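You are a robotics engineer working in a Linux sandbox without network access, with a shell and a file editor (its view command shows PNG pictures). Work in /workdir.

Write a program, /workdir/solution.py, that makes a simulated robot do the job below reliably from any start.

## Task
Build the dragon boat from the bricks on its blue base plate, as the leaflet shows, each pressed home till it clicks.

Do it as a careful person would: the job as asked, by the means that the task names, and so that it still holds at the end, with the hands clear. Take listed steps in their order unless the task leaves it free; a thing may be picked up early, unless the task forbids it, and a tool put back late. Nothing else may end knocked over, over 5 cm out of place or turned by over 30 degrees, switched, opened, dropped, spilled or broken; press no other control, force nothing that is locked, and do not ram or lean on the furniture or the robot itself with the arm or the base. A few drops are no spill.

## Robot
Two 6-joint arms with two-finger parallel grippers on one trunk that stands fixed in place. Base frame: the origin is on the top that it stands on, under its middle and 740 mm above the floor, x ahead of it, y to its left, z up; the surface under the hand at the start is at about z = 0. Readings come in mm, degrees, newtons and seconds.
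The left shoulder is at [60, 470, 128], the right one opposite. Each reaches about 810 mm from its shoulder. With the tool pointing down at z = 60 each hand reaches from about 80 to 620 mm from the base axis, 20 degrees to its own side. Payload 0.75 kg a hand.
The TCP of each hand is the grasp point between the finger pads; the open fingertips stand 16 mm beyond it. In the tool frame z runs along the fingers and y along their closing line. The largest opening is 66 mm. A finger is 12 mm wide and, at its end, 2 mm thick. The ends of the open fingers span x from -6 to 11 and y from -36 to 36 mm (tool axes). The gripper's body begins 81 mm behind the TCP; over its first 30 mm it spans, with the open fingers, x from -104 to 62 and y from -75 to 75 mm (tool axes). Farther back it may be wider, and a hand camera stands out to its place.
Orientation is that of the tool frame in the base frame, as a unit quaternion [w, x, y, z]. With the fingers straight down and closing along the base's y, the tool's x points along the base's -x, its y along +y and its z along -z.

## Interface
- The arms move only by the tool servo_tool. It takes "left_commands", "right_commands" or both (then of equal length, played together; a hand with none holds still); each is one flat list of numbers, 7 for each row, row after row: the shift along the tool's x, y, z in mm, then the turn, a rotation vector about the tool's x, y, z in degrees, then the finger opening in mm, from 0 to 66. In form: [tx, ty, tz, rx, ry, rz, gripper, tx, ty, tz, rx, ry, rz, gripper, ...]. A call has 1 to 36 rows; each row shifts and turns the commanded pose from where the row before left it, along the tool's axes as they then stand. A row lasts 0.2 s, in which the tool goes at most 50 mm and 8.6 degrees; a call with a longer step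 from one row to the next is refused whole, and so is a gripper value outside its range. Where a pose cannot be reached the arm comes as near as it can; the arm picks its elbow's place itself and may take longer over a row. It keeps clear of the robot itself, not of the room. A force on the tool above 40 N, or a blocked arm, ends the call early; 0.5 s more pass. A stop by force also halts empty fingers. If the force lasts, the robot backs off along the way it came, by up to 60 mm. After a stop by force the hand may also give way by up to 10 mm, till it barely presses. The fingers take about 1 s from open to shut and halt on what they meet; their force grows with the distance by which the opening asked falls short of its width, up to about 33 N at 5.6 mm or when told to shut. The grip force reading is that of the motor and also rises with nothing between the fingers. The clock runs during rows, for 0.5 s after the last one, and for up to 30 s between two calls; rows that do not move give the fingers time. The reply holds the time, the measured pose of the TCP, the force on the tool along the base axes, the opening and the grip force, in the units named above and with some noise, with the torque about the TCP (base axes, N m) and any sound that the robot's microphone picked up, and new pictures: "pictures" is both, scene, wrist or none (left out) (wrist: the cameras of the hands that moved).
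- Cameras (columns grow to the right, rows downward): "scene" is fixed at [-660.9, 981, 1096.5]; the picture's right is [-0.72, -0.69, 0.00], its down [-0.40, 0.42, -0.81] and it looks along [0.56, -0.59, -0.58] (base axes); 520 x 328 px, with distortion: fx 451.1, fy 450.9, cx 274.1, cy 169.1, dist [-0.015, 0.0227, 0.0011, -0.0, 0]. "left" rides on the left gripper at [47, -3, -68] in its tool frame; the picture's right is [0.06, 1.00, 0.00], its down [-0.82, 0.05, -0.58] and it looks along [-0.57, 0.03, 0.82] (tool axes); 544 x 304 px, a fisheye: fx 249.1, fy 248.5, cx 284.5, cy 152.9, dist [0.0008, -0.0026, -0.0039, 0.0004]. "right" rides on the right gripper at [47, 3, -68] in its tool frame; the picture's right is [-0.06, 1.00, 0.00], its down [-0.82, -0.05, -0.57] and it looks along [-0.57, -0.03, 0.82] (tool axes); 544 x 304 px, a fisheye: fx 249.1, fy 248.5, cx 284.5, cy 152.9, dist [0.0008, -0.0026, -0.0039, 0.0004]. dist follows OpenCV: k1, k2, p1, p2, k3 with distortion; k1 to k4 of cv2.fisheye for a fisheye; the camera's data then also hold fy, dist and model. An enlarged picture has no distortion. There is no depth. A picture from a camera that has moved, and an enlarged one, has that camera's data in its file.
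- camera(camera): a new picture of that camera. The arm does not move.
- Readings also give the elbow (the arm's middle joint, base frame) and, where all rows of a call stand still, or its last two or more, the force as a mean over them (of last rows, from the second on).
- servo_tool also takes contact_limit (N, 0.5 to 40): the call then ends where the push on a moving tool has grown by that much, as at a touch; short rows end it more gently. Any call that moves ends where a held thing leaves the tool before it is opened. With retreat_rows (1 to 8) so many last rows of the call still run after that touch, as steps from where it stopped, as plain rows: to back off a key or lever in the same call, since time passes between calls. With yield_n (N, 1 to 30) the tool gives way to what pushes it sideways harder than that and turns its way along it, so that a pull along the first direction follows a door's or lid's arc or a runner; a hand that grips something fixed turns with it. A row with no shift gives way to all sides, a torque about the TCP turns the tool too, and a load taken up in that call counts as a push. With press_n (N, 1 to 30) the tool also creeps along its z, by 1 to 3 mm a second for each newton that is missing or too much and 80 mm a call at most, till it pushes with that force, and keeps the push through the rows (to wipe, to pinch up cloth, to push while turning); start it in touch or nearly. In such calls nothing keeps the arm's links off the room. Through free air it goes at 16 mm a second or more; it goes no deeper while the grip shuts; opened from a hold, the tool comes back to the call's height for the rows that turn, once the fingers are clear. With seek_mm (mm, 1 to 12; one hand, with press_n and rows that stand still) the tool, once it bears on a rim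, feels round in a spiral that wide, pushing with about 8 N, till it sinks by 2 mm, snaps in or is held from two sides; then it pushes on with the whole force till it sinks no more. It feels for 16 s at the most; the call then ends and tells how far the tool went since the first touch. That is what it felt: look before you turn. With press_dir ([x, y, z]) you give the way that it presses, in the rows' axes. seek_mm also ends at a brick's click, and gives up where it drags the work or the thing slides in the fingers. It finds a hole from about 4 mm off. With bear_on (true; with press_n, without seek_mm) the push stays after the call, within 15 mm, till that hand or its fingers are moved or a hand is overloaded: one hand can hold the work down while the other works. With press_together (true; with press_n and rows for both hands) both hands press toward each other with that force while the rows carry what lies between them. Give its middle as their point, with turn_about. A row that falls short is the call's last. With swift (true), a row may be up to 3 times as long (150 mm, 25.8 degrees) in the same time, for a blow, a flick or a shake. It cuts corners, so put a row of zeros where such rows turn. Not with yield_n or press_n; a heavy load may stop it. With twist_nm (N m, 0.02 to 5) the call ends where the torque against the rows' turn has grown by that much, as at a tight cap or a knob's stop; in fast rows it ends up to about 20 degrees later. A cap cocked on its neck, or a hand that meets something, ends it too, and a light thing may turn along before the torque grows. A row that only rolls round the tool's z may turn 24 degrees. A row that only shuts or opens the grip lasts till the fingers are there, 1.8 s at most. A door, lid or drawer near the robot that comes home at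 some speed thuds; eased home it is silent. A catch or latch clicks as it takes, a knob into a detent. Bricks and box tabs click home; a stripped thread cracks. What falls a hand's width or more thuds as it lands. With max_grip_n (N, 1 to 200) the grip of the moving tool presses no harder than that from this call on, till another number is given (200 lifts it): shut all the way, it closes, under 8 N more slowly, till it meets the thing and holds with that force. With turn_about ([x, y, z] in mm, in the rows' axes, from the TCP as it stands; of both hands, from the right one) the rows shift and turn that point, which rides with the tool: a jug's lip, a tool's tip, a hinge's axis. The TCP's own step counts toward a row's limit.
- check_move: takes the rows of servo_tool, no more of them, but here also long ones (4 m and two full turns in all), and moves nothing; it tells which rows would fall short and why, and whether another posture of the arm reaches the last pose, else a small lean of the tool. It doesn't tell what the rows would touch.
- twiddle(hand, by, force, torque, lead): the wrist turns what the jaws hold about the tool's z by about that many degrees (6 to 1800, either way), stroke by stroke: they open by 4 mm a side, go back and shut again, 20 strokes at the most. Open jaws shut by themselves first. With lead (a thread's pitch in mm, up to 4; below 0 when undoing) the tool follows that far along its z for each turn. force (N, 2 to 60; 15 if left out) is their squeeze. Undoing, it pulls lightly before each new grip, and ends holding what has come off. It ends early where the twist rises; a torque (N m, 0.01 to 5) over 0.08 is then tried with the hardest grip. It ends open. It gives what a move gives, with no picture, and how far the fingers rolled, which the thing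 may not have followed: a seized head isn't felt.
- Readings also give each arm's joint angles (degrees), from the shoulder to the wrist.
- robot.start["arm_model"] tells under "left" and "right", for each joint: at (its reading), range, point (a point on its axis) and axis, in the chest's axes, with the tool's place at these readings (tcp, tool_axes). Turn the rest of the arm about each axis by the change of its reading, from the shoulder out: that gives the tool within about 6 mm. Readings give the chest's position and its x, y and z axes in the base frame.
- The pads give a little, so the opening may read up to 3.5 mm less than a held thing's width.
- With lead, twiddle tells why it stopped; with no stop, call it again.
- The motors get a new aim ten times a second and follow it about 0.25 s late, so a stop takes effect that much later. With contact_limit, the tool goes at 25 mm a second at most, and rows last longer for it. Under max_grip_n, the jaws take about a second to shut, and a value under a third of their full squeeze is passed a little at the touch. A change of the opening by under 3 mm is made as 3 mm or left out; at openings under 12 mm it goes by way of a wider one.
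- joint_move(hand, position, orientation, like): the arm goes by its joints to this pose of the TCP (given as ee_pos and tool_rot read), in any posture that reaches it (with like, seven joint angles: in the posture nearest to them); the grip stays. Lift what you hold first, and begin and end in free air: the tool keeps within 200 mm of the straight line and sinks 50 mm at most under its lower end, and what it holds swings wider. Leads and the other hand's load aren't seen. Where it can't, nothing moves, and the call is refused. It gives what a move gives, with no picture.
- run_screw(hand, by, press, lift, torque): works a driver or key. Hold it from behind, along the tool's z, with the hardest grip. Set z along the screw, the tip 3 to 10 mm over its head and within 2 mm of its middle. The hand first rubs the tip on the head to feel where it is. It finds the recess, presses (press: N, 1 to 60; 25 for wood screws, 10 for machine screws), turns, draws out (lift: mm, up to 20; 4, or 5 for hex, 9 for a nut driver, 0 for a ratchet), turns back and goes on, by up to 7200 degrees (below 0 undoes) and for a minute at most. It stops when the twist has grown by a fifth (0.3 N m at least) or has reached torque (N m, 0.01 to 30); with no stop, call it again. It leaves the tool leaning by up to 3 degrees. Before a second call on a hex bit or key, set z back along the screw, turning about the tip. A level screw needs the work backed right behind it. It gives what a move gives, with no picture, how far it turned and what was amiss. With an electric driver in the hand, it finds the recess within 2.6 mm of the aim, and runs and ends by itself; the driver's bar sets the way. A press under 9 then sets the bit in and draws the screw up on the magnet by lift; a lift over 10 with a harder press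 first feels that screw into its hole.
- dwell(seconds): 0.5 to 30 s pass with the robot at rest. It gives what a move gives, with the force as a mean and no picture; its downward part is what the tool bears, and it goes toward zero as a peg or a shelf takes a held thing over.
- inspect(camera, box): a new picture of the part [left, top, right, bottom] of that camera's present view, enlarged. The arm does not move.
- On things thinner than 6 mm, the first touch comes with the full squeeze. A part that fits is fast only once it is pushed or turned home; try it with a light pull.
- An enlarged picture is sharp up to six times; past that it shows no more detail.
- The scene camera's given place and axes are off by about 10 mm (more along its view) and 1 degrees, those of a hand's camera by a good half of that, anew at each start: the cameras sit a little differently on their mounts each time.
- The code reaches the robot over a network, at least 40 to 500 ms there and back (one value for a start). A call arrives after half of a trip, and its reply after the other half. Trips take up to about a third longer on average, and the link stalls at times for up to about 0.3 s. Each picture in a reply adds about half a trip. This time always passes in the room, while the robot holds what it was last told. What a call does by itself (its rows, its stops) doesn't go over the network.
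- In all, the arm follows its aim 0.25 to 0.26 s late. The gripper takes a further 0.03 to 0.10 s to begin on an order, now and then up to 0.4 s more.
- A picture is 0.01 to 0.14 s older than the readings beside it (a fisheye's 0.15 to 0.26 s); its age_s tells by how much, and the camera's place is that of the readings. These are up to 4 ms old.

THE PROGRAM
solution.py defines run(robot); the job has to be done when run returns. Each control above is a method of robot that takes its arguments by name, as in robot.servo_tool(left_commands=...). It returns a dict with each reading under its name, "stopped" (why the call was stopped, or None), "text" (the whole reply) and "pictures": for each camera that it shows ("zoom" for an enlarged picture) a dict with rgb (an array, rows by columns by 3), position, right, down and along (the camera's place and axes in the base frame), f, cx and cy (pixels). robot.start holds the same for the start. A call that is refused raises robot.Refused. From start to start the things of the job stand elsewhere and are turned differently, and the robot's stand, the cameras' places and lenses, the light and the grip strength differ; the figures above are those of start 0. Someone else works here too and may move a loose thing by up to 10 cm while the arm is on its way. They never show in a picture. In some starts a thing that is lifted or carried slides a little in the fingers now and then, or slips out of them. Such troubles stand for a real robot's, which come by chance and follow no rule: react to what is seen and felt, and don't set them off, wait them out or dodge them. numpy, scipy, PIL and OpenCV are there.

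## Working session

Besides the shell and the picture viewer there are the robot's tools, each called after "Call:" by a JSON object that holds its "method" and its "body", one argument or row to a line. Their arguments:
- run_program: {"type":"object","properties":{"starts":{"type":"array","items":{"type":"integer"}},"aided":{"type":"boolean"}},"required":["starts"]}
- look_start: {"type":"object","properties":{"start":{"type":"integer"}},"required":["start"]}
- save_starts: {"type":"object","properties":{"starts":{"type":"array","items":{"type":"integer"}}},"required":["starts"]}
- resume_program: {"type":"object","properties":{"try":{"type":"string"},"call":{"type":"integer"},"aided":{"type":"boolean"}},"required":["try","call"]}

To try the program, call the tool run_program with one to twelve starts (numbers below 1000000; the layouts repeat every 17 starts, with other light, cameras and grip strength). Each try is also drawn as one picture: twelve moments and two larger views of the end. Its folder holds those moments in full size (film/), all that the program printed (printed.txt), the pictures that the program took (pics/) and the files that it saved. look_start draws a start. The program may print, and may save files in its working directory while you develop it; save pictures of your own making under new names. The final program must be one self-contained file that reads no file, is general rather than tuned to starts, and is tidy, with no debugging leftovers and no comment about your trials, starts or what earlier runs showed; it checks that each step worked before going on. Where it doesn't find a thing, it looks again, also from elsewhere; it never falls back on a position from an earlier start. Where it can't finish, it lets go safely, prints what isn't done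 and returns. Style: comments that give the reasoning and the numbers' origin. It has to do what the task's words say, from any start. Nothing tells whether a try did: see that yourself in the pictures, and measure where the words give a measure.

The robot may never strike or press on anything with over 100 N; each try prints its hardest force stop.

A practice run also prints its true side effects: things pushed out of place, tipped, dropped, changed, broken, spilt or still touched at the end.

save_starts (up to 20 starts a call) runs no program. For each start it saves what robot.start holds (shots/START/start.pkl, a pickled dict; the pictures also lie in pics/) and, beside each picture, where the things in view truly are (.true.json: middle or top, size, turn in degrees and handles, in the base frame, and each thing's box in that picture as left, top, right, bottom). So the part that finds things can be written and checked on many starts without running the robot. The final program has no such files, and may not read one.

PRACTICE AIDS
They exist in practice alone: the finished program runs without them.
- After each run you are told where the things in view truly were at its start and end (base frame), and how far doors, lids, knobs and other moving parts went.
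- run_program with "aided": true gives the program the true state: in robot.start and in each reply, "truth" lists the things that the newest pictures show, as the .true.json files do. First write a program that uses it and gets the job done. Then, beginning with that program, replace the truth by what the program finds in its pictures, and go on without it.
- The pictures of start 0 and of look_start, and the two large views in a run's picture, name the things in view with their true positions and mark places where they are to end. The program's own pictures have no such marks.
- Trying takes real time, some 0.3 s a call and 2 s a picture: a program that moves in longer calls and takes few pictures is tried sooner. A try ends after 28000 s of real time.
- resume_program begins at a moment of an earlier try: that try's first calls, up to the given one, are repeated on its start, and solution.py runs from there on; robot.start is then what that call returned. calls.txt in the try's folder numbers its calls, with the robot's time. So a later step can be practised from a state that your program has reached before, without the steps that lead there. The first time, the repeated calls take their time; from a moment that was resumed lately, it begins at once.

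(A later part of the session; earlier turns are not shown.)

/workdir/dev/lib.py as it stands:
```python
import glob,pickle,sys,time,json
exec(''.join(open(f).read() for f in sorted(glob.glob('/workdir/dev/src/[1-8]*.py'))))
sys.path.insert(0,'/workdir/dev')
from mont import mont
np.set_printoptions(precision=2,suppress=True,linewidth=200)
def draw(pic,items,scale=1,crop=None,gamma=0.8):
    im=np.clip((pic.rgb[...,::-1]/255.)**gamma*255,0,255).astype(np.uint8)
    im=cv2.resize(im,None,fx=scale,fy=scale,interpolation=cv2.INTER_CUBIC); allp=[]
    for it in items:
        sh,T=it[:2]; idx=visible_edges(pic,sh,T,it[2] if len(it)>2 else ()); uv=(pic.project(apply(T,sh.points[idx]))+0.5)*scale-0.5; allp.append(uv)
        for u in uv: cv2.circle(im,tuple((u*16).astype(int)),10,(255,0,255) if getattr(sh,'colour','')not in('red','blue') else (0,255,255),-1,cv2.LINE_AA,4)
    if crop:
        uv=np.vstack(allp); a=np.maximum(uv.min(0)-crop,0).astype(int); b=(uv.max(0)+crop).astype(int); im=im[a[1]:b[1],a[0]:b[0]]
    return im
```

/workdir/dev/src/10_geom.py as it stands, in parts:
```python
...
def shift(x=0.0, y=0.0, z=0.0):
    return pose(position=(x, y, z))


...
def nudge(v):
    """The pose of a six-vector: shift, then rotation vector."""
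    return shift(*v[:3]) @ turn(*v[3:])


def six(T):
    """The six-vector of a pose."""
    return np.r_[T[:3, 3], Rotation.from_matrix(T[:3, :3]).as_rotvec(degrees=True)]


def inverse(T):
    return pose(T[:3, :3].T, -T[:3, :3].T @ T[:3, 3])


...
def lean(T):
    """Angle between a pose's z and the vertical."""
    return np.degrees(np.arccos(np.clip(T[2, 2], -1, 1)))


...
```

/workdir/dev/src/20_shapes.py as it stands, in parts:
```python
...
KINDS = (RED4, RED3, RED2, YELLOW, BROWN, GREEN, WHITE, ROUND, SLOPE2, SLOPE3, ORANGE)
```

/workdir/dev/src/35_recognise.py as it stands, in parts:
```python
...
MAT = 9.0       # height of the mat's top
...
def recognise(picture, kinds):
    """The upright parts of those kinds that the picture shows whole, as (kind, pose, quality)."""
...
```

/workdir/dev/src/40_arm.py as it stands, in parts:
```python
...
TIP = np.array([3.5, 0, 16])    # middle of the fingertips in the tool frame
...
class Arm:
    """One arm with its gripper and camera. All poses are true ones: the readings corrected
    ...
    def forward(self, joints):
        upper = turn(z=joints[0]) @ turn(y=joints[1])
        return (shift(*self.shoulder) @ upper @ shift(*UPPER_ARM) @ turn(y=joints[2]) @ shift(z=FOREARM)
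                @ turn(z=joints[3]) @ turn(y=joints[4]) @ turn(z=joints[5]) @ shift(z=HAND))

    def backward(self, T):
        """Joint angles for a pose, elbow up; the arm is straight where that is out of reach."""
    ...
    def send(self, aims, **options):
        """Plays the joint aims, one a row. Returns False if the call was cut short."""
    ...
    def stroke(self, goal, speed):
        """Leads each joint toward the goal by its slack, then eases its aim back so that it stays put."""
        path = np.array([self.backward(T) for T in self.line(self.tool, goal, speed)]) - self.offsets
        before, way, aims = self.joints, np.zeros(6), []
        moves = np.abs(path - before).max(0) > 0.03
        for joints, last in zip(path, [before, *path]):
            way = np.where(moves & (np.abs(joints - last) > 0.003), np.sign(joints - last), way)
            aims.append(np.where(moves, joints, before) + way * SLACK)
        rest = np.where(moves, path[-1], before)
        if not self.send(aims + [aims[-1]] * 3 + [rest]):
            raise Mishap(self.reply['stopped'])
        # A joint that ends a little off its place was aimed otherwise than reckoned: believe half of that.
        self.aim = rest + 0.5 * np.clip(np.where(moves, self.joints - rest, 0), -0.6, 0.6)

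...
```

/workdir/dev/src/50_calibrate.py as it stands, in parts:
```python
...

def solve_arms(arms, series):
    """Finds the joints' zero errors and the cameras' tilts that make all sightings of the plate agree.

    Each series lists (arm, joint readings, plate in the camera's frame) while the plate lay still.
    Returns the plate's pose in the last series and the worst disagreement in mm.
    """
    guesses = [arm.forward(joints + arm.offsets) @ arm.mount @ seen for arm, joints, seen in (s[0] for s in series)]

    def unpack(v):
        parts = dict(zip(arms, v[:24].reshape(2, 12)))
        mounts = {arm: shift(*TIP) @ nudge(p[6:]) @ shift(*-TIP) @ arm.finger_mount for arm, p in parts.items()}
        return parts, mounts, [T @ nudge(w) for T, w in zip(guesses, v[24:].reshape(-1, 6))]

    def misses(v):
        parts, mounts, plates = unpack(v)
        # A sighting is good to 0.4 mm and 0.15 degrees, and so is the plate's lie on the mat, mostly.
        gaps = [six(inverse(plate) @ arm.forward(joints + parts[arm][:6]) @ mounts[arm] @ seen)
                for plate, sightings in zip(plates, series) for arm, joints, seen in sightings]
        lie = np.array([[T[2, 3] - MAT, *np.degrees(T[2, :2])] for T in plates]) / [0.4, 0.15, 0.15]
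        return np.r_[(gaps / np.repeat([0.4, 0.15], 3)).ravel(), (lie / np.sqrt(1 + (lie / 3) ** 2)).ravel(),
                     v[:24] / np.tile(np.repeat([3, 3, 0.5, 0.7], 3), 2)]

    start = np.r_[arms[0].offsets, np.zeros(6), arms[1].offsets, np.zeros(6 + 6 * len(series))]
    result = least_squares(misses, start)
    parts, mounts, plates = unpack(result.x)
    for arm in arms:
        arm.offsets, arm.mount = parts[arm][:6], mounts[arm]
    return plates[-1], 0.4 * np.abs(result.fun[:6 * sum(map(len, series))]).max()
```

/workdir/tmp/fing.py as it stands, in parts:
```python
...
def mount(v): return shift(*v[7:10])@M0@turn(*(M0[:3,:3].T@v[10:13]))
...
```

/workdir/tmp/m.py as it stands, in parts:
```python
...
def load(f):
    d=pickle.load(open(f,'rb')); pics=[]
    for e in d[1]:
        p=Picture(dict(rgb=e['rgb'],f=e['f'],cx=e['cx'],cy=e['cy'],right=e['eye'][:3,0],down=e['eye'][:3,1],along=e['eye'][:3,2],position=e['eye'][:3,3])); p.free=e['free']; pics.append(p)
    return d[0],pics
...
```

View /workdir/tmp/a.png

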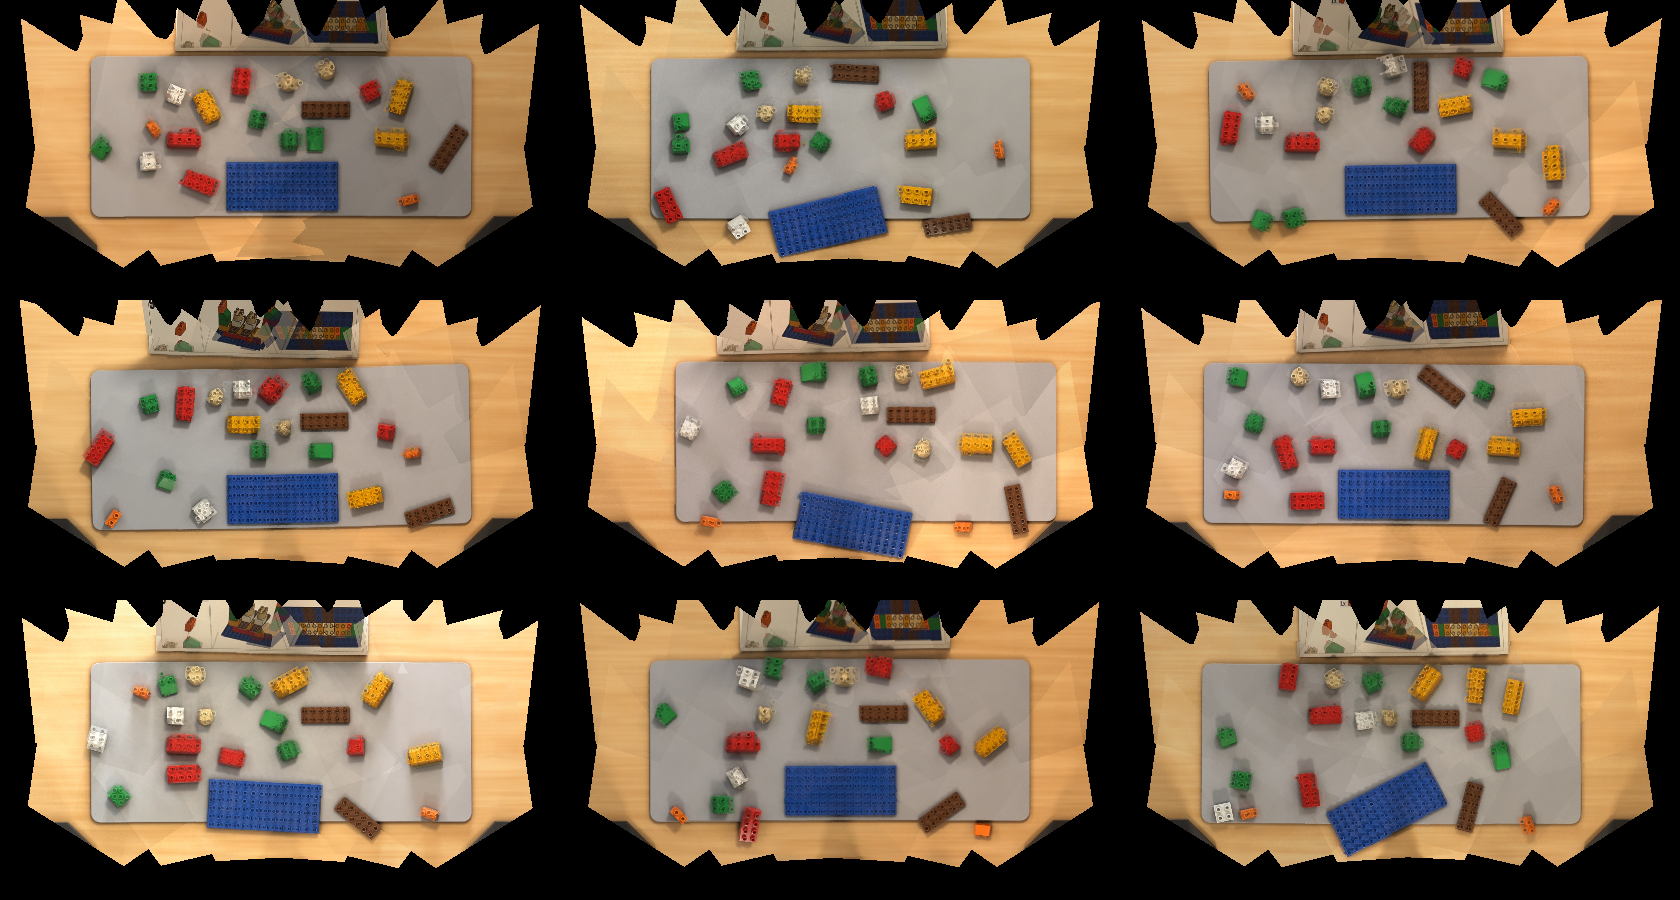

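Call:
{"method": "run_program", "body": {
  "starts": [5,7,9,11,16]
}}

```text
start 5: the program ran to its end; ended at 181 s after 74 calls; force stops 0; side effects: none; picture: runs/017_start5/film.png
truly, at the start (base frame, mm): blue base plate middle [211.0, 8.0, 14.0], turned 89.0 degrees; red two-by-four brick middle [297.0, 224.0, 21.0], turned -162.0 degrees; red two-by-two brick middle [298.0, -118.0, 21.0], turned 60.0 degrees; red two-by-four brick middle [203.0, 184.0, 21.0], turned -90.0 degrees; yellow two-by-four brick middle [299.0, -214.0, 21.0], turned 85.0 degrees; yellow two-by-four brick middle [309.0, -58.0, 21.0], turned 163.0 degrees; yellow two-by-four brick middle [362.0, -263.0, 21.0], turned -88.0 degrees; brown two-by-six building plate middle [193.0, -204.0, 14.0], turned -25.0 degrees; brown two-by-six building plate middle [426.0, -89.0, 14.0], turned 52.0 degrees; white two-by-two brick middle [268.0, 324.0, 21.0], turned 62.0 degrees; white two-by-two brick middle [421.0, 136.0, 21.0], turned -177.0 degrees; green two-by-two brick middle [342.0, 34.0, 21.0], turned -87.0 degrees; green two-by-two brick middle [357.0, 285.0, 21.0], turned -15.0 degrees; beige round brick middle [445.0, 195.0, 21.0], turned -133.0 degrees; beige round brick middle [418.0, -1.0, 21.0], turned -74.0 degrees; green two-by-two sloped brick middle [447.0, 315.0, 21.0], turned -100.0 degrees
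truly, at the end (base frame, mm): blue base plate middle [211.0, 8.0, 14.0], turned 89.0 degrees; red two-by-four brick middle [297.0, 224.0, 21.0], turned -162.0 degrees; red two-by-two brick middle [298.0, -118.0, 21.0], turned 60.0 degrees; red two-by-four brick middle [203.0, 184.0, 21.0], turned -90.0 degrees; yellow two-by-four brick middle [299.0, -214.0, 21.0], turned 85.0 degrees; yellow two-by-four brick middle [309.0, -58.0, 21.0], turned 163.0 degrees; yellow two-by-four brick middle [362.0, -263.0, 21.0], turned -88.0 degrees; brown two-by-six building plate middle [193.0, -204.0, 14.0], turned -25.0 degrees; brown two-by-six building plate middle [426.0, -89.0, 14.0], turned 52.0 degrees; white two-by-two brick middle [268.0, 324.0, 21.0], turned 62.0 degrees; white two-by-two brick middle [421.0, 136.0, 21.0], turned -177.0 degrees; green two-by-two brick middle [342.0, 34.0, 21.0], turned -87.0 degrees; green two-by-two brick middle [357.0, 285.0, 21.0], turned -15.0 degrees; beige round brick middle [445.0, 195.0, 21.0], turned -133.0 degrees; beige round brick middle [418.0, -1.0, 21.0], turned -74.0 degrees; green two-by-two sloped brick middle [447.0, 315.0, 21.0], turned -100.0 degrees
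fingers 1.00
fingers 0.98
20 worst 3.09 [212.    12.22   9.    -0.08  -0.02  89.51]

start 7: the program ran to its end; ended at 178 s after 74 calls; force stops 0; side effects: none; picture: runs/017_start7/film.png
truly, at the start (base frame, mm): blue base plate middle [221.0, -2.0, 14.0], turned 90.0 degrees; red two-by-four brick middle [314.0, 196.0, 21.0], turned 88.0 degrees; red two-by-two brick middle [310.0, -222.0, 21.0], turned 41.0 degrees; red two-by-four brick middle [157.0, 183.0, 20.0], turned 174.0 degrees; yellow two-by-four brick middle [386.0, -182.0, 21.0], turned 35.0 degrees; yellow two-by-four brick middle [347.0, 47.0, 21.0], turned -13.0 degrees; yellow two-by-four brick middle [317.0, -303.0, 21.0], turned 129.0 degrees; brown two-by-six building plate middle [179.0, -205.0, 14.0], turned 126.0 degrees; brown two-by-six building plate middle [374.0, -89.0, 14.0], turned 90.0 degrees; white two-by-two brick middle [248.0, 206.0, 21.0], turned 30.0 degrees; white two-by-two brick middle [441.0, 185.0, 21.0], turned 72.0 degrees; green two-by-two brick middle [459.0, 132.0, 21.0], turned 78.0 degrees; green two-by-two brick middle [197.0, 240.0, 21.0], turned 2.0 degrees; beige round brick middle [371.0, 151.0, 21.0], turned 91.0 degrees; beige round brick middle [442.0, -9.0, 21.0], turned 92.0 degrees; green two-by-two sloped brick middle [374.0, 347.0, 21.0], turned -138.0 degrees
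truly, at the end (base frame, mm): blue base plate middle [221.0, -2.0, 14.0], turned 90.0 degrees; red two-by-four brick middle [314.0, 196.0, 21.0], turned 88.0 degrees; red two-by-two brick middle [310.0, -222.0, 21.0], turned 41.0 degrees; red two-by-four brick middle [157.0, 183.0, 20.0], turned 174.0 degrees; yellow two-by-four brick middle [386.0, -182.0, 21.0], turned 35.0 degrees; yellow two-by-four brick middle [347.0, 47.0, 21.0], turned -13.0 degrees; yellow two-by-four brick middle [317.0, -303.0, 21.0], turned 129.0 degrees; brown two-by-six building plate middle [179.0, -205.0, 14.0], turned 126.0 degrees; brown two-by-six building plate middle [374.0, -89.0, 14.0], turned 90.0 degrees; white two-by-two brick middle [248.0, 206.0, 21.0], turned 30.0 degrees; white two-by-two brick middle [441.0, 185.0, 21.0], turned 72.0 degrees; green two-by-two brick middle [459.0, 132.0, 21.0], turned 78.0 degrees; green two-by-two brick middle [197.0, 240.0, 21.0], turned 2.0 degrees; beige round brick middle [371.0, 151.0, 21.0], turned 91.0 degrees; beige round brick middle [442.0, -9.0, 21.0], turned 92.0 degrees; green two-by-two sloped brick middle [374.0, 347.0, 21.0], turned -138.0 degrees
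fingers 0.96
fingers 0.98
20 worst 1.34 [221.75  -0.33  12.57  -0.2   -0.25  90.21]

start 9: the program ran to its end; ended at 172 s after 67 calls; force stops 0; side effects: none; picture: runs/017_start9/film.png
truly, at the start (base frame, mm): blue base plate middle [161.0, -12.0, 14.0], turned -66.0 degrees; red two-by-four brick middle [314.0, 196.0, 21.0], turned 88.0 degrees; red two-by-two brick middle [298.0, -9.0, 21.0], turned 120.0 degrees; red two-by-four brick middle [298.0, 282.0, 21.0], turned -51.0 degrees; yellow two-by-four brick middle [377.0, -220.0, 21.0], turned -87.0 degrees; yellow two-by-four brick middle [371.0, 76.0, 21.0], turned -91.0 degrees; yellow two-by-four brick middle [274.0, -242.0, 21.0], turned 177.0 degrees; brown two-by-six building plate middle [149.0, -208.0, 13.0], turned 173.0 degrees; brown two-by-six building plate middle [374.0, -89.0, 14.0], turned 90.0 degrees; white two-by-two brick middle [347.0, 369.0, 21.0], turned -162.0 degrees; white two-by-two brick middle [364.0, 167.0, 21.0], turned 107.0 degrees; green two-by-two brick middle [445.0, -84.0, 21.0], turned -143.0 degrees; green two-by-two brick middle [149.0, 240.0, 17.0], turned 132.0 degrees; beige round brick middle [442.0, 40.0, 21.0], turned -98.0 degrees; beige round brick middle [287.0, 46.0, 21.0], turned -165.0 degrees; green two-by-two sloped brick middle [170.0, 299.0, 21.0], turned -11.0 degrees
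truly, at the end (base frame, mm): blue base plate middle [161.0, -12.0, 14.0], turned -66.0 degrees; red two-by-four brick middle [314.0, 196.0, 21.0], turned 88.0 degrees; red two-by-two brick middle [298.0, -9.0, 21.0], turned 120.0 degrees; red two-by-four brick middle [298.0, 282.0, 21.0], turned -51.0 degrees; yellow two-by-four brick middle [377.0, -220.0, 21.0], turned -87.0 degrees; yellow two-by-four brick middle [371.0, 76.0, 21.0], turned -91.0 degrees; yellow two-by-four brick middle [274.0, -242.0, 21.0], turned 177.0 degrees; brown two-by-six building plate middle [149.0, -208.0, 13.0], turned 173.0 degrees; brown two-by-six building plate middle [374.0, -89.0, 14.0], turned 90.0 degrees; white two-by-two brick middle [347.0, 369.0, 21.0], turned -162.0 degrees; white two-by-two brick middle [364.0, 167.0, 21.0], turned 107.0 degrees; green two-by-two brick middle [445.0, -84.0, 21.0], turned -143.0 degrees; green two-by-two brick middle [149.0, 240.0, 17.0], turned 132.0 degrees; beige round brick middle [442.0, 40.0, 21.0], turned -98.0 degrees; beige round brick middle [287.0, 46.0, 21.0], turned -165.0 degrees; green two-by-two sloped brick middle [170.0, 299.0, 21.0], turned -11.0 degrees
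fingers 0.80
skip left [148.35  -0.96   8.91] -60 (0, 0)
skip left [157.67 -12.83   8.98] 0 (-18, 0)
skip left [155.95 -12.37   8.99] -20 (0, 15)
fingers 0.97
skip right [159.04 -11.52   8.82] 0 (18, 0)
16 worst 1.48 [159.32 -11.26   8.74  -5.38  -3.49 114.66]

start 11: the program ran to its end; ended at 167 s after 72 calls; force stops 0; side effects: none; picture: runs/017_start11/film.png
truly, at the start (base frame, mm): blue base plate middle [159.0, 148.0, 14.0], turned 172.0 degrees; red two-by-four brick middle [314.0, 96.0, 21.0], turned 89.0 degrees; red two-by-two brick middle [455.0, -239.0, 21.0], turned 23.0 degrees; red two-by-four brick middle [316.0, 257.0, 21.0], turned 177.0 degrees; yellow two-by-four brick middle [365.0, -313.0, 21.0], turned -143.0 degrees; yellow two-by-four brick middle [385.0, -37.0, 21.0], turned -35.0 degrees; yellow two-by-four brick middle [328.0, -421.0, 21.0], turned 13.0 degrees; brown two-by-six building plate middle [200.0, -80.0, 14.0], turned -83.0 degrees; brown two-by-six building plate middle [426.0, -115.0, 14.0], turned 8.0 degrees; white two-by-two brick middle [393.0, 247.0, 21.0], turned -118.0 degrees; white two-by-two brick middle [363.0, 72.0, 21.0], turned 81.0 degrees; green two-by-two brick middle [312.0, -71.0, 21.0], turned 95.0 degrees; green two-by-two brick middle [207.0, 246.0, 21.0], turned -116.0 degrees; beige round brick middle [454.0, -35.0, 21.0], turned -11.0 degrees; beige round brick middle [440.0, 79.0, 21.0], turned 148.0 degrees; green two-by-two sloped brick middle [441.0, 147.0, 21.0], turned -169.0 degrees
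truly, at the end (base frame, mm): blue base plate middle [159.0, 148.0, 14.0], turned 172.0 degrees; red two-by-four brick middle [314.0, 96.0, 21.0], turned 89.0 degrees; red two-by-two brick middle [455.0, -239.0, 21.0], turned 23.0 degrees; red two-by-four brick middle [316.0, 257.0, 21.0], turned 177.0 degrees; yellow two-by-four brick middle [365.0, -313.0, 21.0], turned -143.0 degrees; yellow two-by-four brick middle [385.0, -37.0, 21.0], turned -35.0 degrees; yellow two-by-four brick middle [328.0, -421.0, 21.0], turned 13.0 degrees; brown two-by-six building plate middle [200.0, -80.0, 14.0], turned -83.0 degrees; brown two-by-six building plate middle [426.0, -115.0, 14.0], turned 8.0 degrees; white two-by-two brick middle [393.0, 247.0, 21.0], turned -118.0 degrees; white two-by-two brick middle [363.0, 72.0, 21.0], turned 81.0 degrees; green two-by-two brick middle [312.0, -71.0, 21.0], turned 95.0 degrees; green two-by-two brick middle [207.0, 246.0, 21.0], turned -116.0 degrees; beige round brick middle [440.0, 79.0, 21.0], turned 148.0 degrees; green two-by-two sloped brick middle [441.0, 147.0, 21.0], turned -169.0 degrees; green two-by-two brick middle [313.0, -117.0, 21.0], turned -88.0 degrees
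fingers 0.94
none left 0 (0, 0)
none left 0 (0, 0)
fingers 0.85
skip right [163.8  147.02   9.1 ] 120 (0, -10)
17 worst 0.93 [163.87 147.04   9.12  -7.02  -0.58 172.14]

start 16: the program ran to its end; ended at 163 s after 69 calls; force stops 0; side effects: none; picture: runs/017_start16/film.png
truly, at the start (base frame, mm): blue base plate middle [159.0, -115.0, 14.0], turned -98.0 degrees; red two-by-four brick middle [340.0, 128.0, 21.0], turned -173.0 degrees; red two-by-two brick middle [422.0, -27.0, 21.0], turned -73.0 degrees; red two-by-four brick middle [222.0, 116.0, 21.0], turned 62.0 degrees; yellow two-by-four brick middle [438.0, -164.0, 21.0], turned 56.0 degrees; yellow two-by-four brick middle [371.0, 26.0, 21.0], turned -91.0 degrees; yellow two-by-four brick middle [378.0, -326.0, 21.0], turned -173.0 degrees; brown two-by-six building plate middle [172.0, -309.0, 14.0], turned 34.0 degrees; brown two-by-six building plate middle [374.0, -139.0, 14.0], turned 90.0 degrees; white two-by-two brick middle [223.0, 308.0, 21.0], turned -48.0 degrees; white two-by-two brick middle [410.0, 158.0, 21.0], turned 119.0 degrees; green two-by-two brick middle [316.0, -5.0, 21.0], turned 91.0 degrees; green two-by-two brick middle [151.0, 213.0, 18.0], turned 120.0 degrees; beige round brick middle [319.0, -70.0, 21.0], turned 38.0 degrees; beige round brick middle [427.0, 93.0, 21.0], turned 23.0 degrees; green two-by-two sloped brick middle [152.0, 136.0, 18.0], turned 118.0 degrees
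truly, at the end (base frame, mm): blue base plate middle [159.0, -115.0, 14.0], turned -98.0 degrees; red two-by-four brick middle [340.0, 128.0, 21.0], turned -173.0 degrees; red two-by-two brick middle [422.0, -27.0, 21.0], turned -73.0 degrees; red two-by-four brick middle [222.0, 116.0, 21.0], turned 62.0 degrees; yellow two-by-four brick middle [438.0, -164.0, 21.0], turned 56.0 degrees; yellow two-by-four brick middle [371.0, 26.0, 21.0], turned -91.0 degrees; yellow two-by-four brick middle [378.0, -326.0, 21.0], turned -173.0 degrees; brown two-by-six building plate middle [172.0, -309.0, 14.0], turned 34.0 degrees; brown two-by-six building plate middle [374.0, -139.0, 14.0], turned 90.0 degrees; white two-by-two brick middle [223.0, 308.0, 21.0], turned -48.0 degrees; white two-by-two brick middle [410.0, 158.0, 21.0], turned 119.0 degrees; green two-by-two brick middle [316.0, -5.0, 21.0], turned 91.0 degrees; green two-by-two brick middle [151.0, 213.0, 18.0], turned 120.0 degrees; beige round brick middle [319.0, -70.0, 21.0], turned 38.0 degrees; beige round brick middle [427.0, 93.0, 21.0], turned 23.0 degrees; green two-by-two sloped brick middle [152.0, 136.0, 18.0], turned 118.0 degrees
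fingers 0.78
none left 0 (0, 0)
skip left [ 141.68 -119.36    9.  ] -60 (0, 0)
skip left [ 160.53 -113.34    9.02] 0 (-18, 0)
skip left [ 160.9  -113.27    9.01] -20 (0, 15)
fingers 0.98
16 worst 2.01 [ 149.89 -114.86    9.07   -5.81   -6.91   81.59]
```

```bash
cd /workdir && cat > tmp/c.py <<'E'
import sys; sys.path.insert(0,'/workdir/dev')
from lib import *
def arms_of(f):
    d=pickle.load(open(f,'rb')); arms=[]
    for k,side in enumerate(('left','right')):
        a=Arm.__new__(Arm); a.side=side; a.sign=1-2*k; a.shoulder=np.array([60.,470*a.sign,128]); a.offsets,a.mount=d[2][k]; a.finger_mount=d[4][k]; a.given_mount=d[5][k]; arms.append(a)
    return arms,[(arms[s=='right'],j,T) for s,j,T in d[3]],d[0]
if __name__=='__main__':
  for s in (5,7,16):
    arms,S,plate=arms_of(f'/workdir/runs/017_start{s}/log.pkl'); print('start',s)
    for a in arms: print(a.offsets,six(a.finger_mount@inverse(a.given_mount)),six(shift(*-TIP)@a.mount@inverse(a.finger_mount)@shift(*TIP)))
    for a,j,T in S: print(' ',a.side[0],j.round(0),six(inverse(plate)@a.forward(j+a.offsets)@a.mount@T))
E
python tmp/c.py
```

```text
start 5
[1.02 0.   0.08 0.49 2.16 1.57] [-0.35  2.89 -2.9   0.04 -0.09 -0.07] [ 0.3  -0.02 -0.1   0.16  0.25  0.09]
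[-0.16  0.04 -0.18  2.81 -1.83  0.76] [ 8.43  0.2  -7.38 -0.33 -0.04  0.43] [ 0.6   0.17 -0.03 -0.19  0.05  0.02]
  l [-73.  35.  41.   0. 103.  -0.] [-0.95 -0.16 -0.08 -0.05  0.19  0.  ]
  l [-73.  33.  47.   0.  99.  -0.] [ 3.09  1.05  1.36  0.04 -0.32  0.03]
  l [-70.  27.  63.  -0.  87. -57.] [ 0.3  -0.27 -0.06 -0.14 -0.07  0.03]
  l [-76.  28.  61.  -0.  89.  53.] [-0.51  0.16 -0.31 -0.04  0.06  0.02]
  l [-60.  35.  53. -18.  93.  11.] [-0.71  0.   -0.1  -0.1   0.15  0.07]
  l [-85.  36.  52.  18.  94. -12.] [-0.5  -0.28 -0.54  0.1  -0.08 -0.06]
  l [-78.   7.  94.   9.  59. -30.] [ 0.05 -0.15  0.1   0.13  0.02 -0.01]
  l [-77.  40.  41.   4. 101.  14.] [-0.58 -0.11 -0.22  0.01  0.06  0.01]
  l [ -76.   30.   56.    8.   97. -124.] [-0.28 -0.25 -0.03 -0.03 -0.05 -0.05]
  l [-69.  30.  57.  -9.  97. 121.] [-0.07 -0.   -0.16 -0.08 -0.04  0.01]
  r [ 73.  42.  30.  -1. 108.  -0.] [ 0.1  -0.62 -0.01  0.06 -0.08 -0.01]
  r [72. 23. 64. -3. 85. -1.] [ 0.17 -0.31 -0.15  0.04 -0.   -0.05]
  r [ 76.  38.  46.  -3.  98. -58.] [ 0.05  0.35 -0.19  0.05 -0.03 -0.03]
  r [69. 36. 49. -3. 97. 56.] [ 0.28 -0.12 -0.06 -0.14 -0.06 -0.01]
  r [ 84.  47.  33. -21. 105.   7.] [-0.18 -0.16  0.14  0.15  0.04 -0.05]
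  r [ 61.  46.  33.  16. 105.  -9.] [-0.17  0.13  0.08 -0.02  0.11  0.11]
  r [ 68.  13.  85.   6.  65. -28.] [-0.19  0.12 -0.02 -0.14  0.07 -0.04]
  r [68. 31. 58.  3. 88. 13.] [-0.22  0.04 -0.09 -0.01  0.04 -0.01]
  r [  70.   36.   46.    6.  105. -121.] [-0.19  0.49  0.19 -0.01  0.08  0.02]
  r [ 76.  34.  51. -11. 102. 121.] [ 0.5   0.08  0.15  0.12 -0.05  0.02]
start 7
[ 1.08 -0.76 -0.15 -1.86  1.9   0.57] [ 1.41  0.73  0.66 -0.03 -0.04 -0.03] [ 0.09 -0.04 -0.22 -0.21 -0.35  0.04]
[-1.05 -0.43 -0.45  2.82  1.53 -1.36] [ 4.98 -5.66 -8.63 -0.06 -0.05 -0.15] [ 0.04  0.75 -0.13 -0.63  0.07 -0.16]
  l [-73.  36.  41.   0. 104.   0.] [-0.35  0.25  0.03  0.19 -0.01  0.01]
  l [-72.  41.  31.   2. 107.   0.] [-0.23  0.05  0.3  -0.07  0.11 -0.  ]
  l [-69.  34.  52.   1.  93. -57.] [ 0.1   0.5   0.22 -0.13 -0.07  0.02]
  l [-75.  34.  52.   2.  93.  57.] [ 0.03  0.28  0.05 -0.05 -0.07  0.01]
  l [-60.  41.  43. -16.  98.   9.] [-0.12  0.2   0.08 -0.23  0.13 -0.  ]
  l [-84.  40.  44.  21.  99.  -9.] [ 0.03  0.01  0.26  0.25 -0.14  0.11]
  l [-77.   9.  91.  11.  61. -28.] [ 0.65 -1.34 -0.61 -0.13 -0.14  0.05]
  l [-76.  51.  23.   7. 110.  17.] [ 0.12  0.15 -0.57  0.04 -0.06  0.04]
  l [ -76.   36.   47.   10.  102. -122.] [-0.63 -0.27  0.02 -0.06 -0.03  0.01]
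  l [-68.  35.  47.  -7. 101. 122.] [-0.18  0.18  0.21 -0.13 -0.04 -0.01]
  r [ 71.  36.  41.  -0. 104.  -0.] [-0.02  0.1  -0.19  0.26  0.11 -0.05]
  r [ 72.  41.  35.  -3. 105.   3.] [ 0.08 -0.16 -0.02  0.14 -0.1  -0.04]
  r [ 75.  34.  54.  -3.  91. -55.] [-0.62 -0.11  0.37  0.03  0.19 -0.01]
  r [69. 35. 53. -3. 92. 59.] [-0.18  0.32 -0.19 -0.26  0.02 -0.03]
  r [ 84.  42.  44. -21.  98.  12.] [ 0.44 -0.42  0.48  0.37 -0.01 -0.11]
  r [60. 41. 44. 16. 98. -7.] [-0.23  0.18 -0.21 -0.18  0.02  0.02]
  r [ 68.  11.  90.   6.  61. -26.] [ 0.38  0.14 -0.52 -0.23  0.13  0.01]
  r [ 68.  49.  26.   2. 108.  18.] [ 0.32 -0.64  0.25 -0.33 -0.25 -0.04]
  r [  69.   34.   52.    5.   99. -120.] [ 0.06  0.24 -0.11  0.02  0.1   0.07]
  r [ 75.  34.  51. -11.  99. 123.] [ 0.36  0.34  0.16  0.36  0.07 -0.04]
start 16
[-1.13 -0.11 -0.46  1.41  1.58  4.67] [-4.67 -3.15  3.89  0.04 -0.05 -0.01] [-0.72  0.21  0.06 -0.53 -0.1   0.23]
[ 0.52  0.02 -0.09 -1.85  3.06  0.76] [-8.33 -7.85 11.49  0.13 -0.01 -0.16] [-0.16  1.22  0.13  0.32  0.09 -0.1 ]
  l [-79.  31.  49.   0.  90.   0.] [ 0.01 -0.44  0.34 -0.11 -0.06 -0.03]
  l [-79.  44.  34.  -0.  93. -58.] [ 0.12  0.05  0.49 -0.1   0.    0.  ]
  l [-69.  32.  60. -22.  73.  18.] [ 0.28  0.32  0.44  0.07 -0.01 -0.09]
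  l [-84.  27.  64.   7.  70. -31.] [0.24 0.17 0.44 0.03 0.06 0.05]
  l [ -85.   50.   22.    8.  103. -127.] [-0.32 -0.02 -2.01 -0.15  0.05 -0.03]
  l [-74.   6. 106. -23.  34. 137.] [ 0.14 -0.01  0.28  0.05  0.12  0.02]
  r [74.  8. 85. -1. 88. -0.] [ 0.08 -0.33 -0.06  0.01 -0.07  0.03]
  r [76.  5. 86.  2. 86.  0.] [ 0.13 -0.01 -0.07  0.11 -0.09  0.  ]
  r [ 79.  -9. 110.   1.  66. -56.] [ 0.06 -0.48  0.13 -0.11 -0.   -0.03]
  r [73.  5. 93.  2. 79. 56.] [-0.25  0.39 -0.06  0.01 -0.05  0.03]
  r [104. -19. 130. -35.  54.  50.] [-0.27 -0.21  0.34  0.05 -0.06  0.01]
  r [ 60.   9.  91.  19.  82. -19.] [-0.26  0.03 -0.04  0.09  0.15  0.01]
  r [ 67. -18. 119.  12.  58. -32.] [-0.05  0.54  0.78  0.1   0.11 -0.16]
  r [71. 25. 68.  6. 99. 15.] [ 0.17 -0.22 -0.54 -0.05 -0.11  0.05]
  r [  69.    6.   90.   10.   87. -127.] [ 0.02  0.09 -0.17  0.   -0.01  0.03]
  r [ 81.   7.  88.  -6.  87. 125.] [-0.09  0.11 -0.22  0.01 -0.03  0.09]
```

```bash
cd /workdir && head -12 runs/017_start5/calls.txt | cut -c1-260; ls runs/017_start5/pics | head -14 | tr '\n' ' '; cat runs/017_start5/pics/006_zoom.json; python dev/mont.py 3 500 runs/017_start5/pics/004_zoom.png runs/017_start5/pics/006_zoom.png runs/017_start5/pics/008_zoom.png
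```

```text
1 2.8 s servo_tool
2 7.3 s servo_tool
3 7.4 s inspect
4 7.8 s inspect
5 9.9 s servo_tool
6 10.1 s inspect
7 14.7 s servo_tool
8 14.9 s inspect
9 21.5 s servo_tool
10 21.6 s inspect
11 26.7 s servo_tool
12 26.8 s inspect
000_left.json 000_left.png 000_right.json 000_right.png 000_scene.json 000_scene.png 004_zoom.json 004_zoom.png 005_zoom.json 005_zoom.png 007_zoom.json 007_zoom.png 010_zoom.json 010_zoom.png cat: runs/017_start5/pics/006_zoom.json: No such file or directory
[ WARN:0@0.017] global loadsave.cpp:275 findDecoder imread_('runs/017_start5/pics/006_zoom.png'): can't open/read file: check file path/integrity
[ WARN:0@0.017] global loadsave.cpp:275 findDecoder imread_('runs/017_start5/pics/008_zoom.png'): can't open/read file: check file path/integrity
Traceback (most recent call last):
  File "/workdir/dev/mont.py", line 10, in <module>
    mont([cv2.imread(f) for f in sys.argv[3:]],int(sys.argv[1]),int(sys.argv[2]))
    ~~~~^^^^^^^^^^^^^^^^^^^^^^^^^^^^^^^^^^^^^^^^^^^^^^^^^^^^^^^^^^^^^^^^^^^^^^^^^
  File "/workdir/dev/mont.py", line 5, in mont
    s=size/max(i.shape[:2]); i=cv2.resize(i,None,fx=s,fy=s,interpolation=cv2.INTER_AREA if s<1 else cv2.INTER_CUBIC)
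               ^^^^^^^
AttributeError: 'NoneType' object has no attribute 'shape'
```

View /workdir/tmp/a.png

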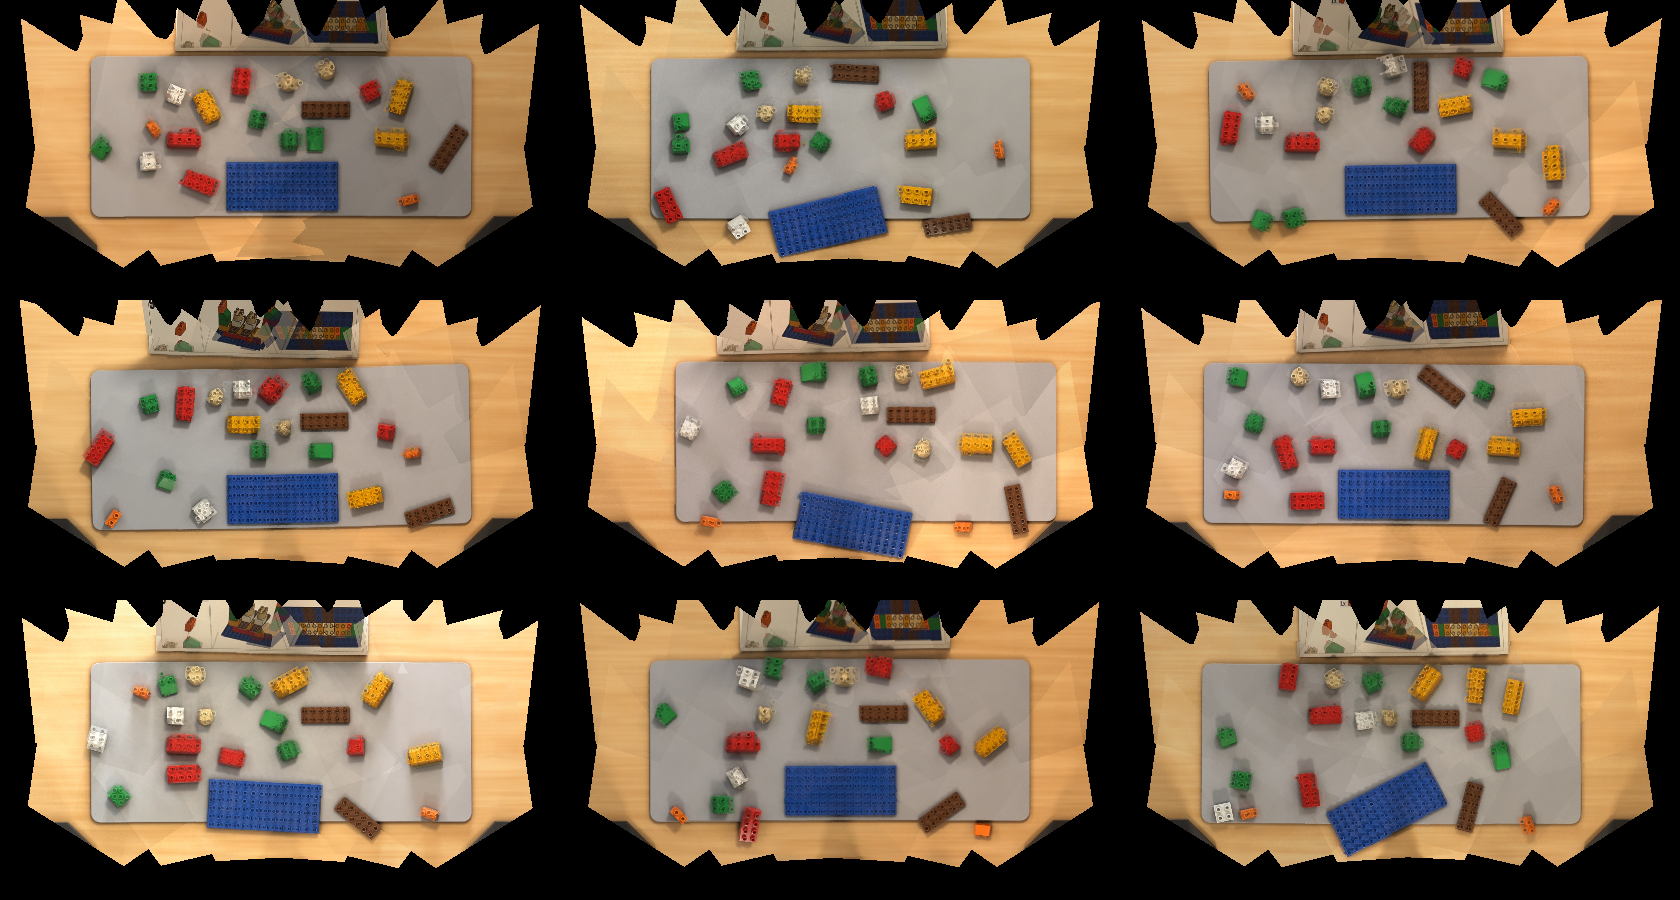

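```bash
cd /workdir && python - <<'E'
p='dev/src/50_calibrate.py'; s=open(p).read()
a=s.index('def solve_arms')
s=s[:a]+'''def solve_arms(arms, series, bricks=()):
    """Finds the joints' zero errors and the cameras' tilts that make all sightings agree.

    A sighting is (arm, joint readings, part's pose in the camera's frame). Each series holds those
    of the plate while it lay still; `bricks` are of loose bricks, most of which lie on the mat.
    Returns the plate's pose in the last series and its sightings' worst disagreement in mm.
    """
    guesses = [arm.forward(joints + arm.offsets) @ arm.mount @ seen for arm, joints, seen in (s[0] for s in series)]

    def unpack(v):
        parts = dict(zip(arms, v[:24].reshape(2, 12)))
        mounts = {arm: shift(*TIP) @ nudge(p[6:]) @ shift(*-TIP) @ arm.finger_mount for arm, p in parts.items()}
        return parts, mounts, [T @ nudge(w) for T, w in zip(guesses, v[24:].reshape(-1, 6))]

    def misses(v):
        parts, mounts, plates = unpack(v)

        def place(arm, joints, seen):
            return arm.forward(joints + parts[arm][:6]) @ mounts[arm] @ seen

        # The plate is seen to 0.4 mm and 0.15 degrees, a brick's height to 1.5 mm. Either may lie
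        # tilted on the mat's edge, so a lie that is far from level stops counting.
        gaps = [six(inverse(plate) @ place(*s)) for plate, sightings in zip(plates, series) for s in sightings]
        lie = np.r_[np.degrees([T[2, :2] for T in plates]).ravel() / 0.15,
                    [(place(*s)[2, 3] - MAT) / 1.5 for s in bricks]]
        return np.r_[(gaps / np.repeat([0.4, 0.15], 3)).ravel(), lie / np.sqrt(1 + (lie / 3) ** 2),
                     [(T[2, 3] - MAT) / 0.5 for T in plates], v[:24] / np.tile(np.repeat([3, 3, 0.5, 0.7], 3), 2)]

    start = np.r_[arms[0].offsets, np.zeros(6), arms[1].offsets, np.zeros(6 + 6 * len(series))]
    result = least_squares(misses, start)
    parts, mounts, plates = unpack(result.x)
    for arm in arms:
        arm.offsets, arm.mount = parts[arm][:6], mounts[arm]
    return plates[-1], 0.4 * np.abs(result.fun[:6 * sum(map(len, series))]).max()
'''
open(p,'w').write(s)
p='dev/src/40_arm.py'; s=open(p).read()
s=s.replace("""        if not self.send(aims + [aims[-1]] * 3 + [rest]):""","""        # The still rows let the arm catch up, and come to rest before a picture, which is 0.26 s old at worst.
        if not self.send(aims + [aims[-1]] * 3 + [rest] * 3):""")
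open(p,'w').write(s)
E
cat > tmp/c2.py <<'E'
import sys; sys.path.insert(0,'/workdir/tmp')
from c import *; from m import load
for s in (5,7,9,11,16):
    f=f'/workdir/runs/017_start{s}/log.pkl'; arms,S,plate=arms_of(f); _,pics=load(f); B=[]; t=time.time()
    for n,p in enumerate(pics):
        a=arms[n>=6]; j=a.backward(p.eye@inverse(a.mount))-a.offsets
        B+=[(a,j,inverse(p.eye)@T) for k,T,q in recognise(p,KINDS)]
    t=time.time()-t
    def rep(tag):
        T=np.array([a.forward(j+a.offsets)@a.mount@X for a,j,X in B]); z=T[:,2,3]-9; ok=np.array([lean(x)<6 for x in T])
        c=np.linalg.lstsq(np.c_[T[ok,0,3]-300,T[ok,1,3],np.ones(ok.sum())],z[ok],rcond=None)[0]
        print(s,tag,len(z),'z mean %.2f sd %.2f'%(z[ok].mean(),z[ok].std()),'slope deg',np.degrees(c[:2]),'mean tilt',np.degrees(T[ok,2,:2].mean(0)*0+T[ok,:2,2].mean(0)),six(plate))
    rep('old'); plate,w=solve_arms(arms,[S]); rep('z %.2f'%w); t0=time.time(); plate,w=solve_arms(arms,[S],B); rep('br %.2f'%w); print('   t',t,time.time()-t0)
E
python tmp/c2.py
```

```text
5 old 38 z mean -1.59 sd 1.01 slope deg [ 0.15 -0.08] mean tilt [0.21 0.26] [212.    12.22   9.    -0.08  -0.02  89.51]
5 z 3.09 38 z mean -1.59 sd 1.01 slope deg [ 0.15 -0.08] mean tilt [0.21 0.26] [212.    12.22   8.99  -0.08  -0.02  89.51]
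5 br 3.19 38 z mean -0.48 sd 0.96 slope deg [ 0.12 -0.04] mean tilt [0.23 0.24] [211.85  12.18  10.01  -0.05  -0.03  89.53]
   t 2.42611026763916 0.8412163257598877
7 old 31 z mean 2.49 sd 1.89 slope deg [0.87 0.13] mean tilt [-0.34  0.16] [221.75  -0.33  12.57  -0.2   -0.25  90.21]
7 z 1.18 31 z mean 0.05 sd 1.71 slope deg [0.69 0.14] mean tilt [-0.3   0.17] [223.45  -0.4    9.82  -0.17  -0.21  90.22]
7 br 1.22 31 z mean 0.07 sd 1.62 slope deg [0.63 0.13] mean tilt [-0.27  0.14] [223.65  -0.23   9.72  -0.12  -0.22  90.22]
   t 2.1588082313537598 0.7439014911651611
9 old 46 z mean -3.36 sd 1.44 slope deg [-0.14  0.21] mean tilt [0.64 0.07] [159.32 -11.26   8.74  -5.38  -3.49 114.66]
9 z 1.47 46 z mean -3.44 sd 1.44 slope deg [-0.14  0.21] mean tilt [0.64 0.07] [159.33 -11.27   8.65  -5.38  -3.49 114.66]
9 br 1.59 46 z mean -0.92 sd 1.38 slope deg [-0.06  0.18] mean tilt [0.56 0.09] [159.59 -11.3   11.06  -5.48  -3.51 114.68]
   t 2.1854746341705322 1.1114089488983154
11 old 41 z mean -0.79 sd 1.38 slope deg [0.57 0.28] mean tilt [-0.3  -0.08] [163.87 147.04   9.12  -7.02  -0.58 172.14]
11 z 0.93 41 z mean -0.74 sd 1.39 slope deg [0.57 0.28] mean tilt [-0.3  -0.08] [163.87 147.03   9.18  -7.02  -0.58 172.14]
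11 br 0.97 41 z mean -0.19 sd 1.15 slope deg [0.51 0.17] mean tilt [-0.27 -0.06] [164.14 146.86   9.46  -7.    -0.52 172.16]
   t 2.6610703468322754 0.8162631988525391
16 old 35 z mean 0.30 sd 1.35 slope deg [0.32 0.24] mean tilt [-0.03 -0.23] [ 149.89 -114.86    9.07   -5.81   -6.91   81.59]
16 z 2.01 35 z mean 0.32 sd 1.35 slope deg [0.32 0.24] mean tilt [-0.03 -0.23] [ 149.89 -114.86    9.1    -5.81   -6.91   81.59]
16 br 2.05 35 z mean -0.04 sd 1.27 slope deg [0.33 0.19] mean tilt [-0.05 -0.19] [ 149.91 -114.96    8.87   -5.85   -6.89   81.6 ]
   t 2.3113598823547363 0.6152048110961914
```

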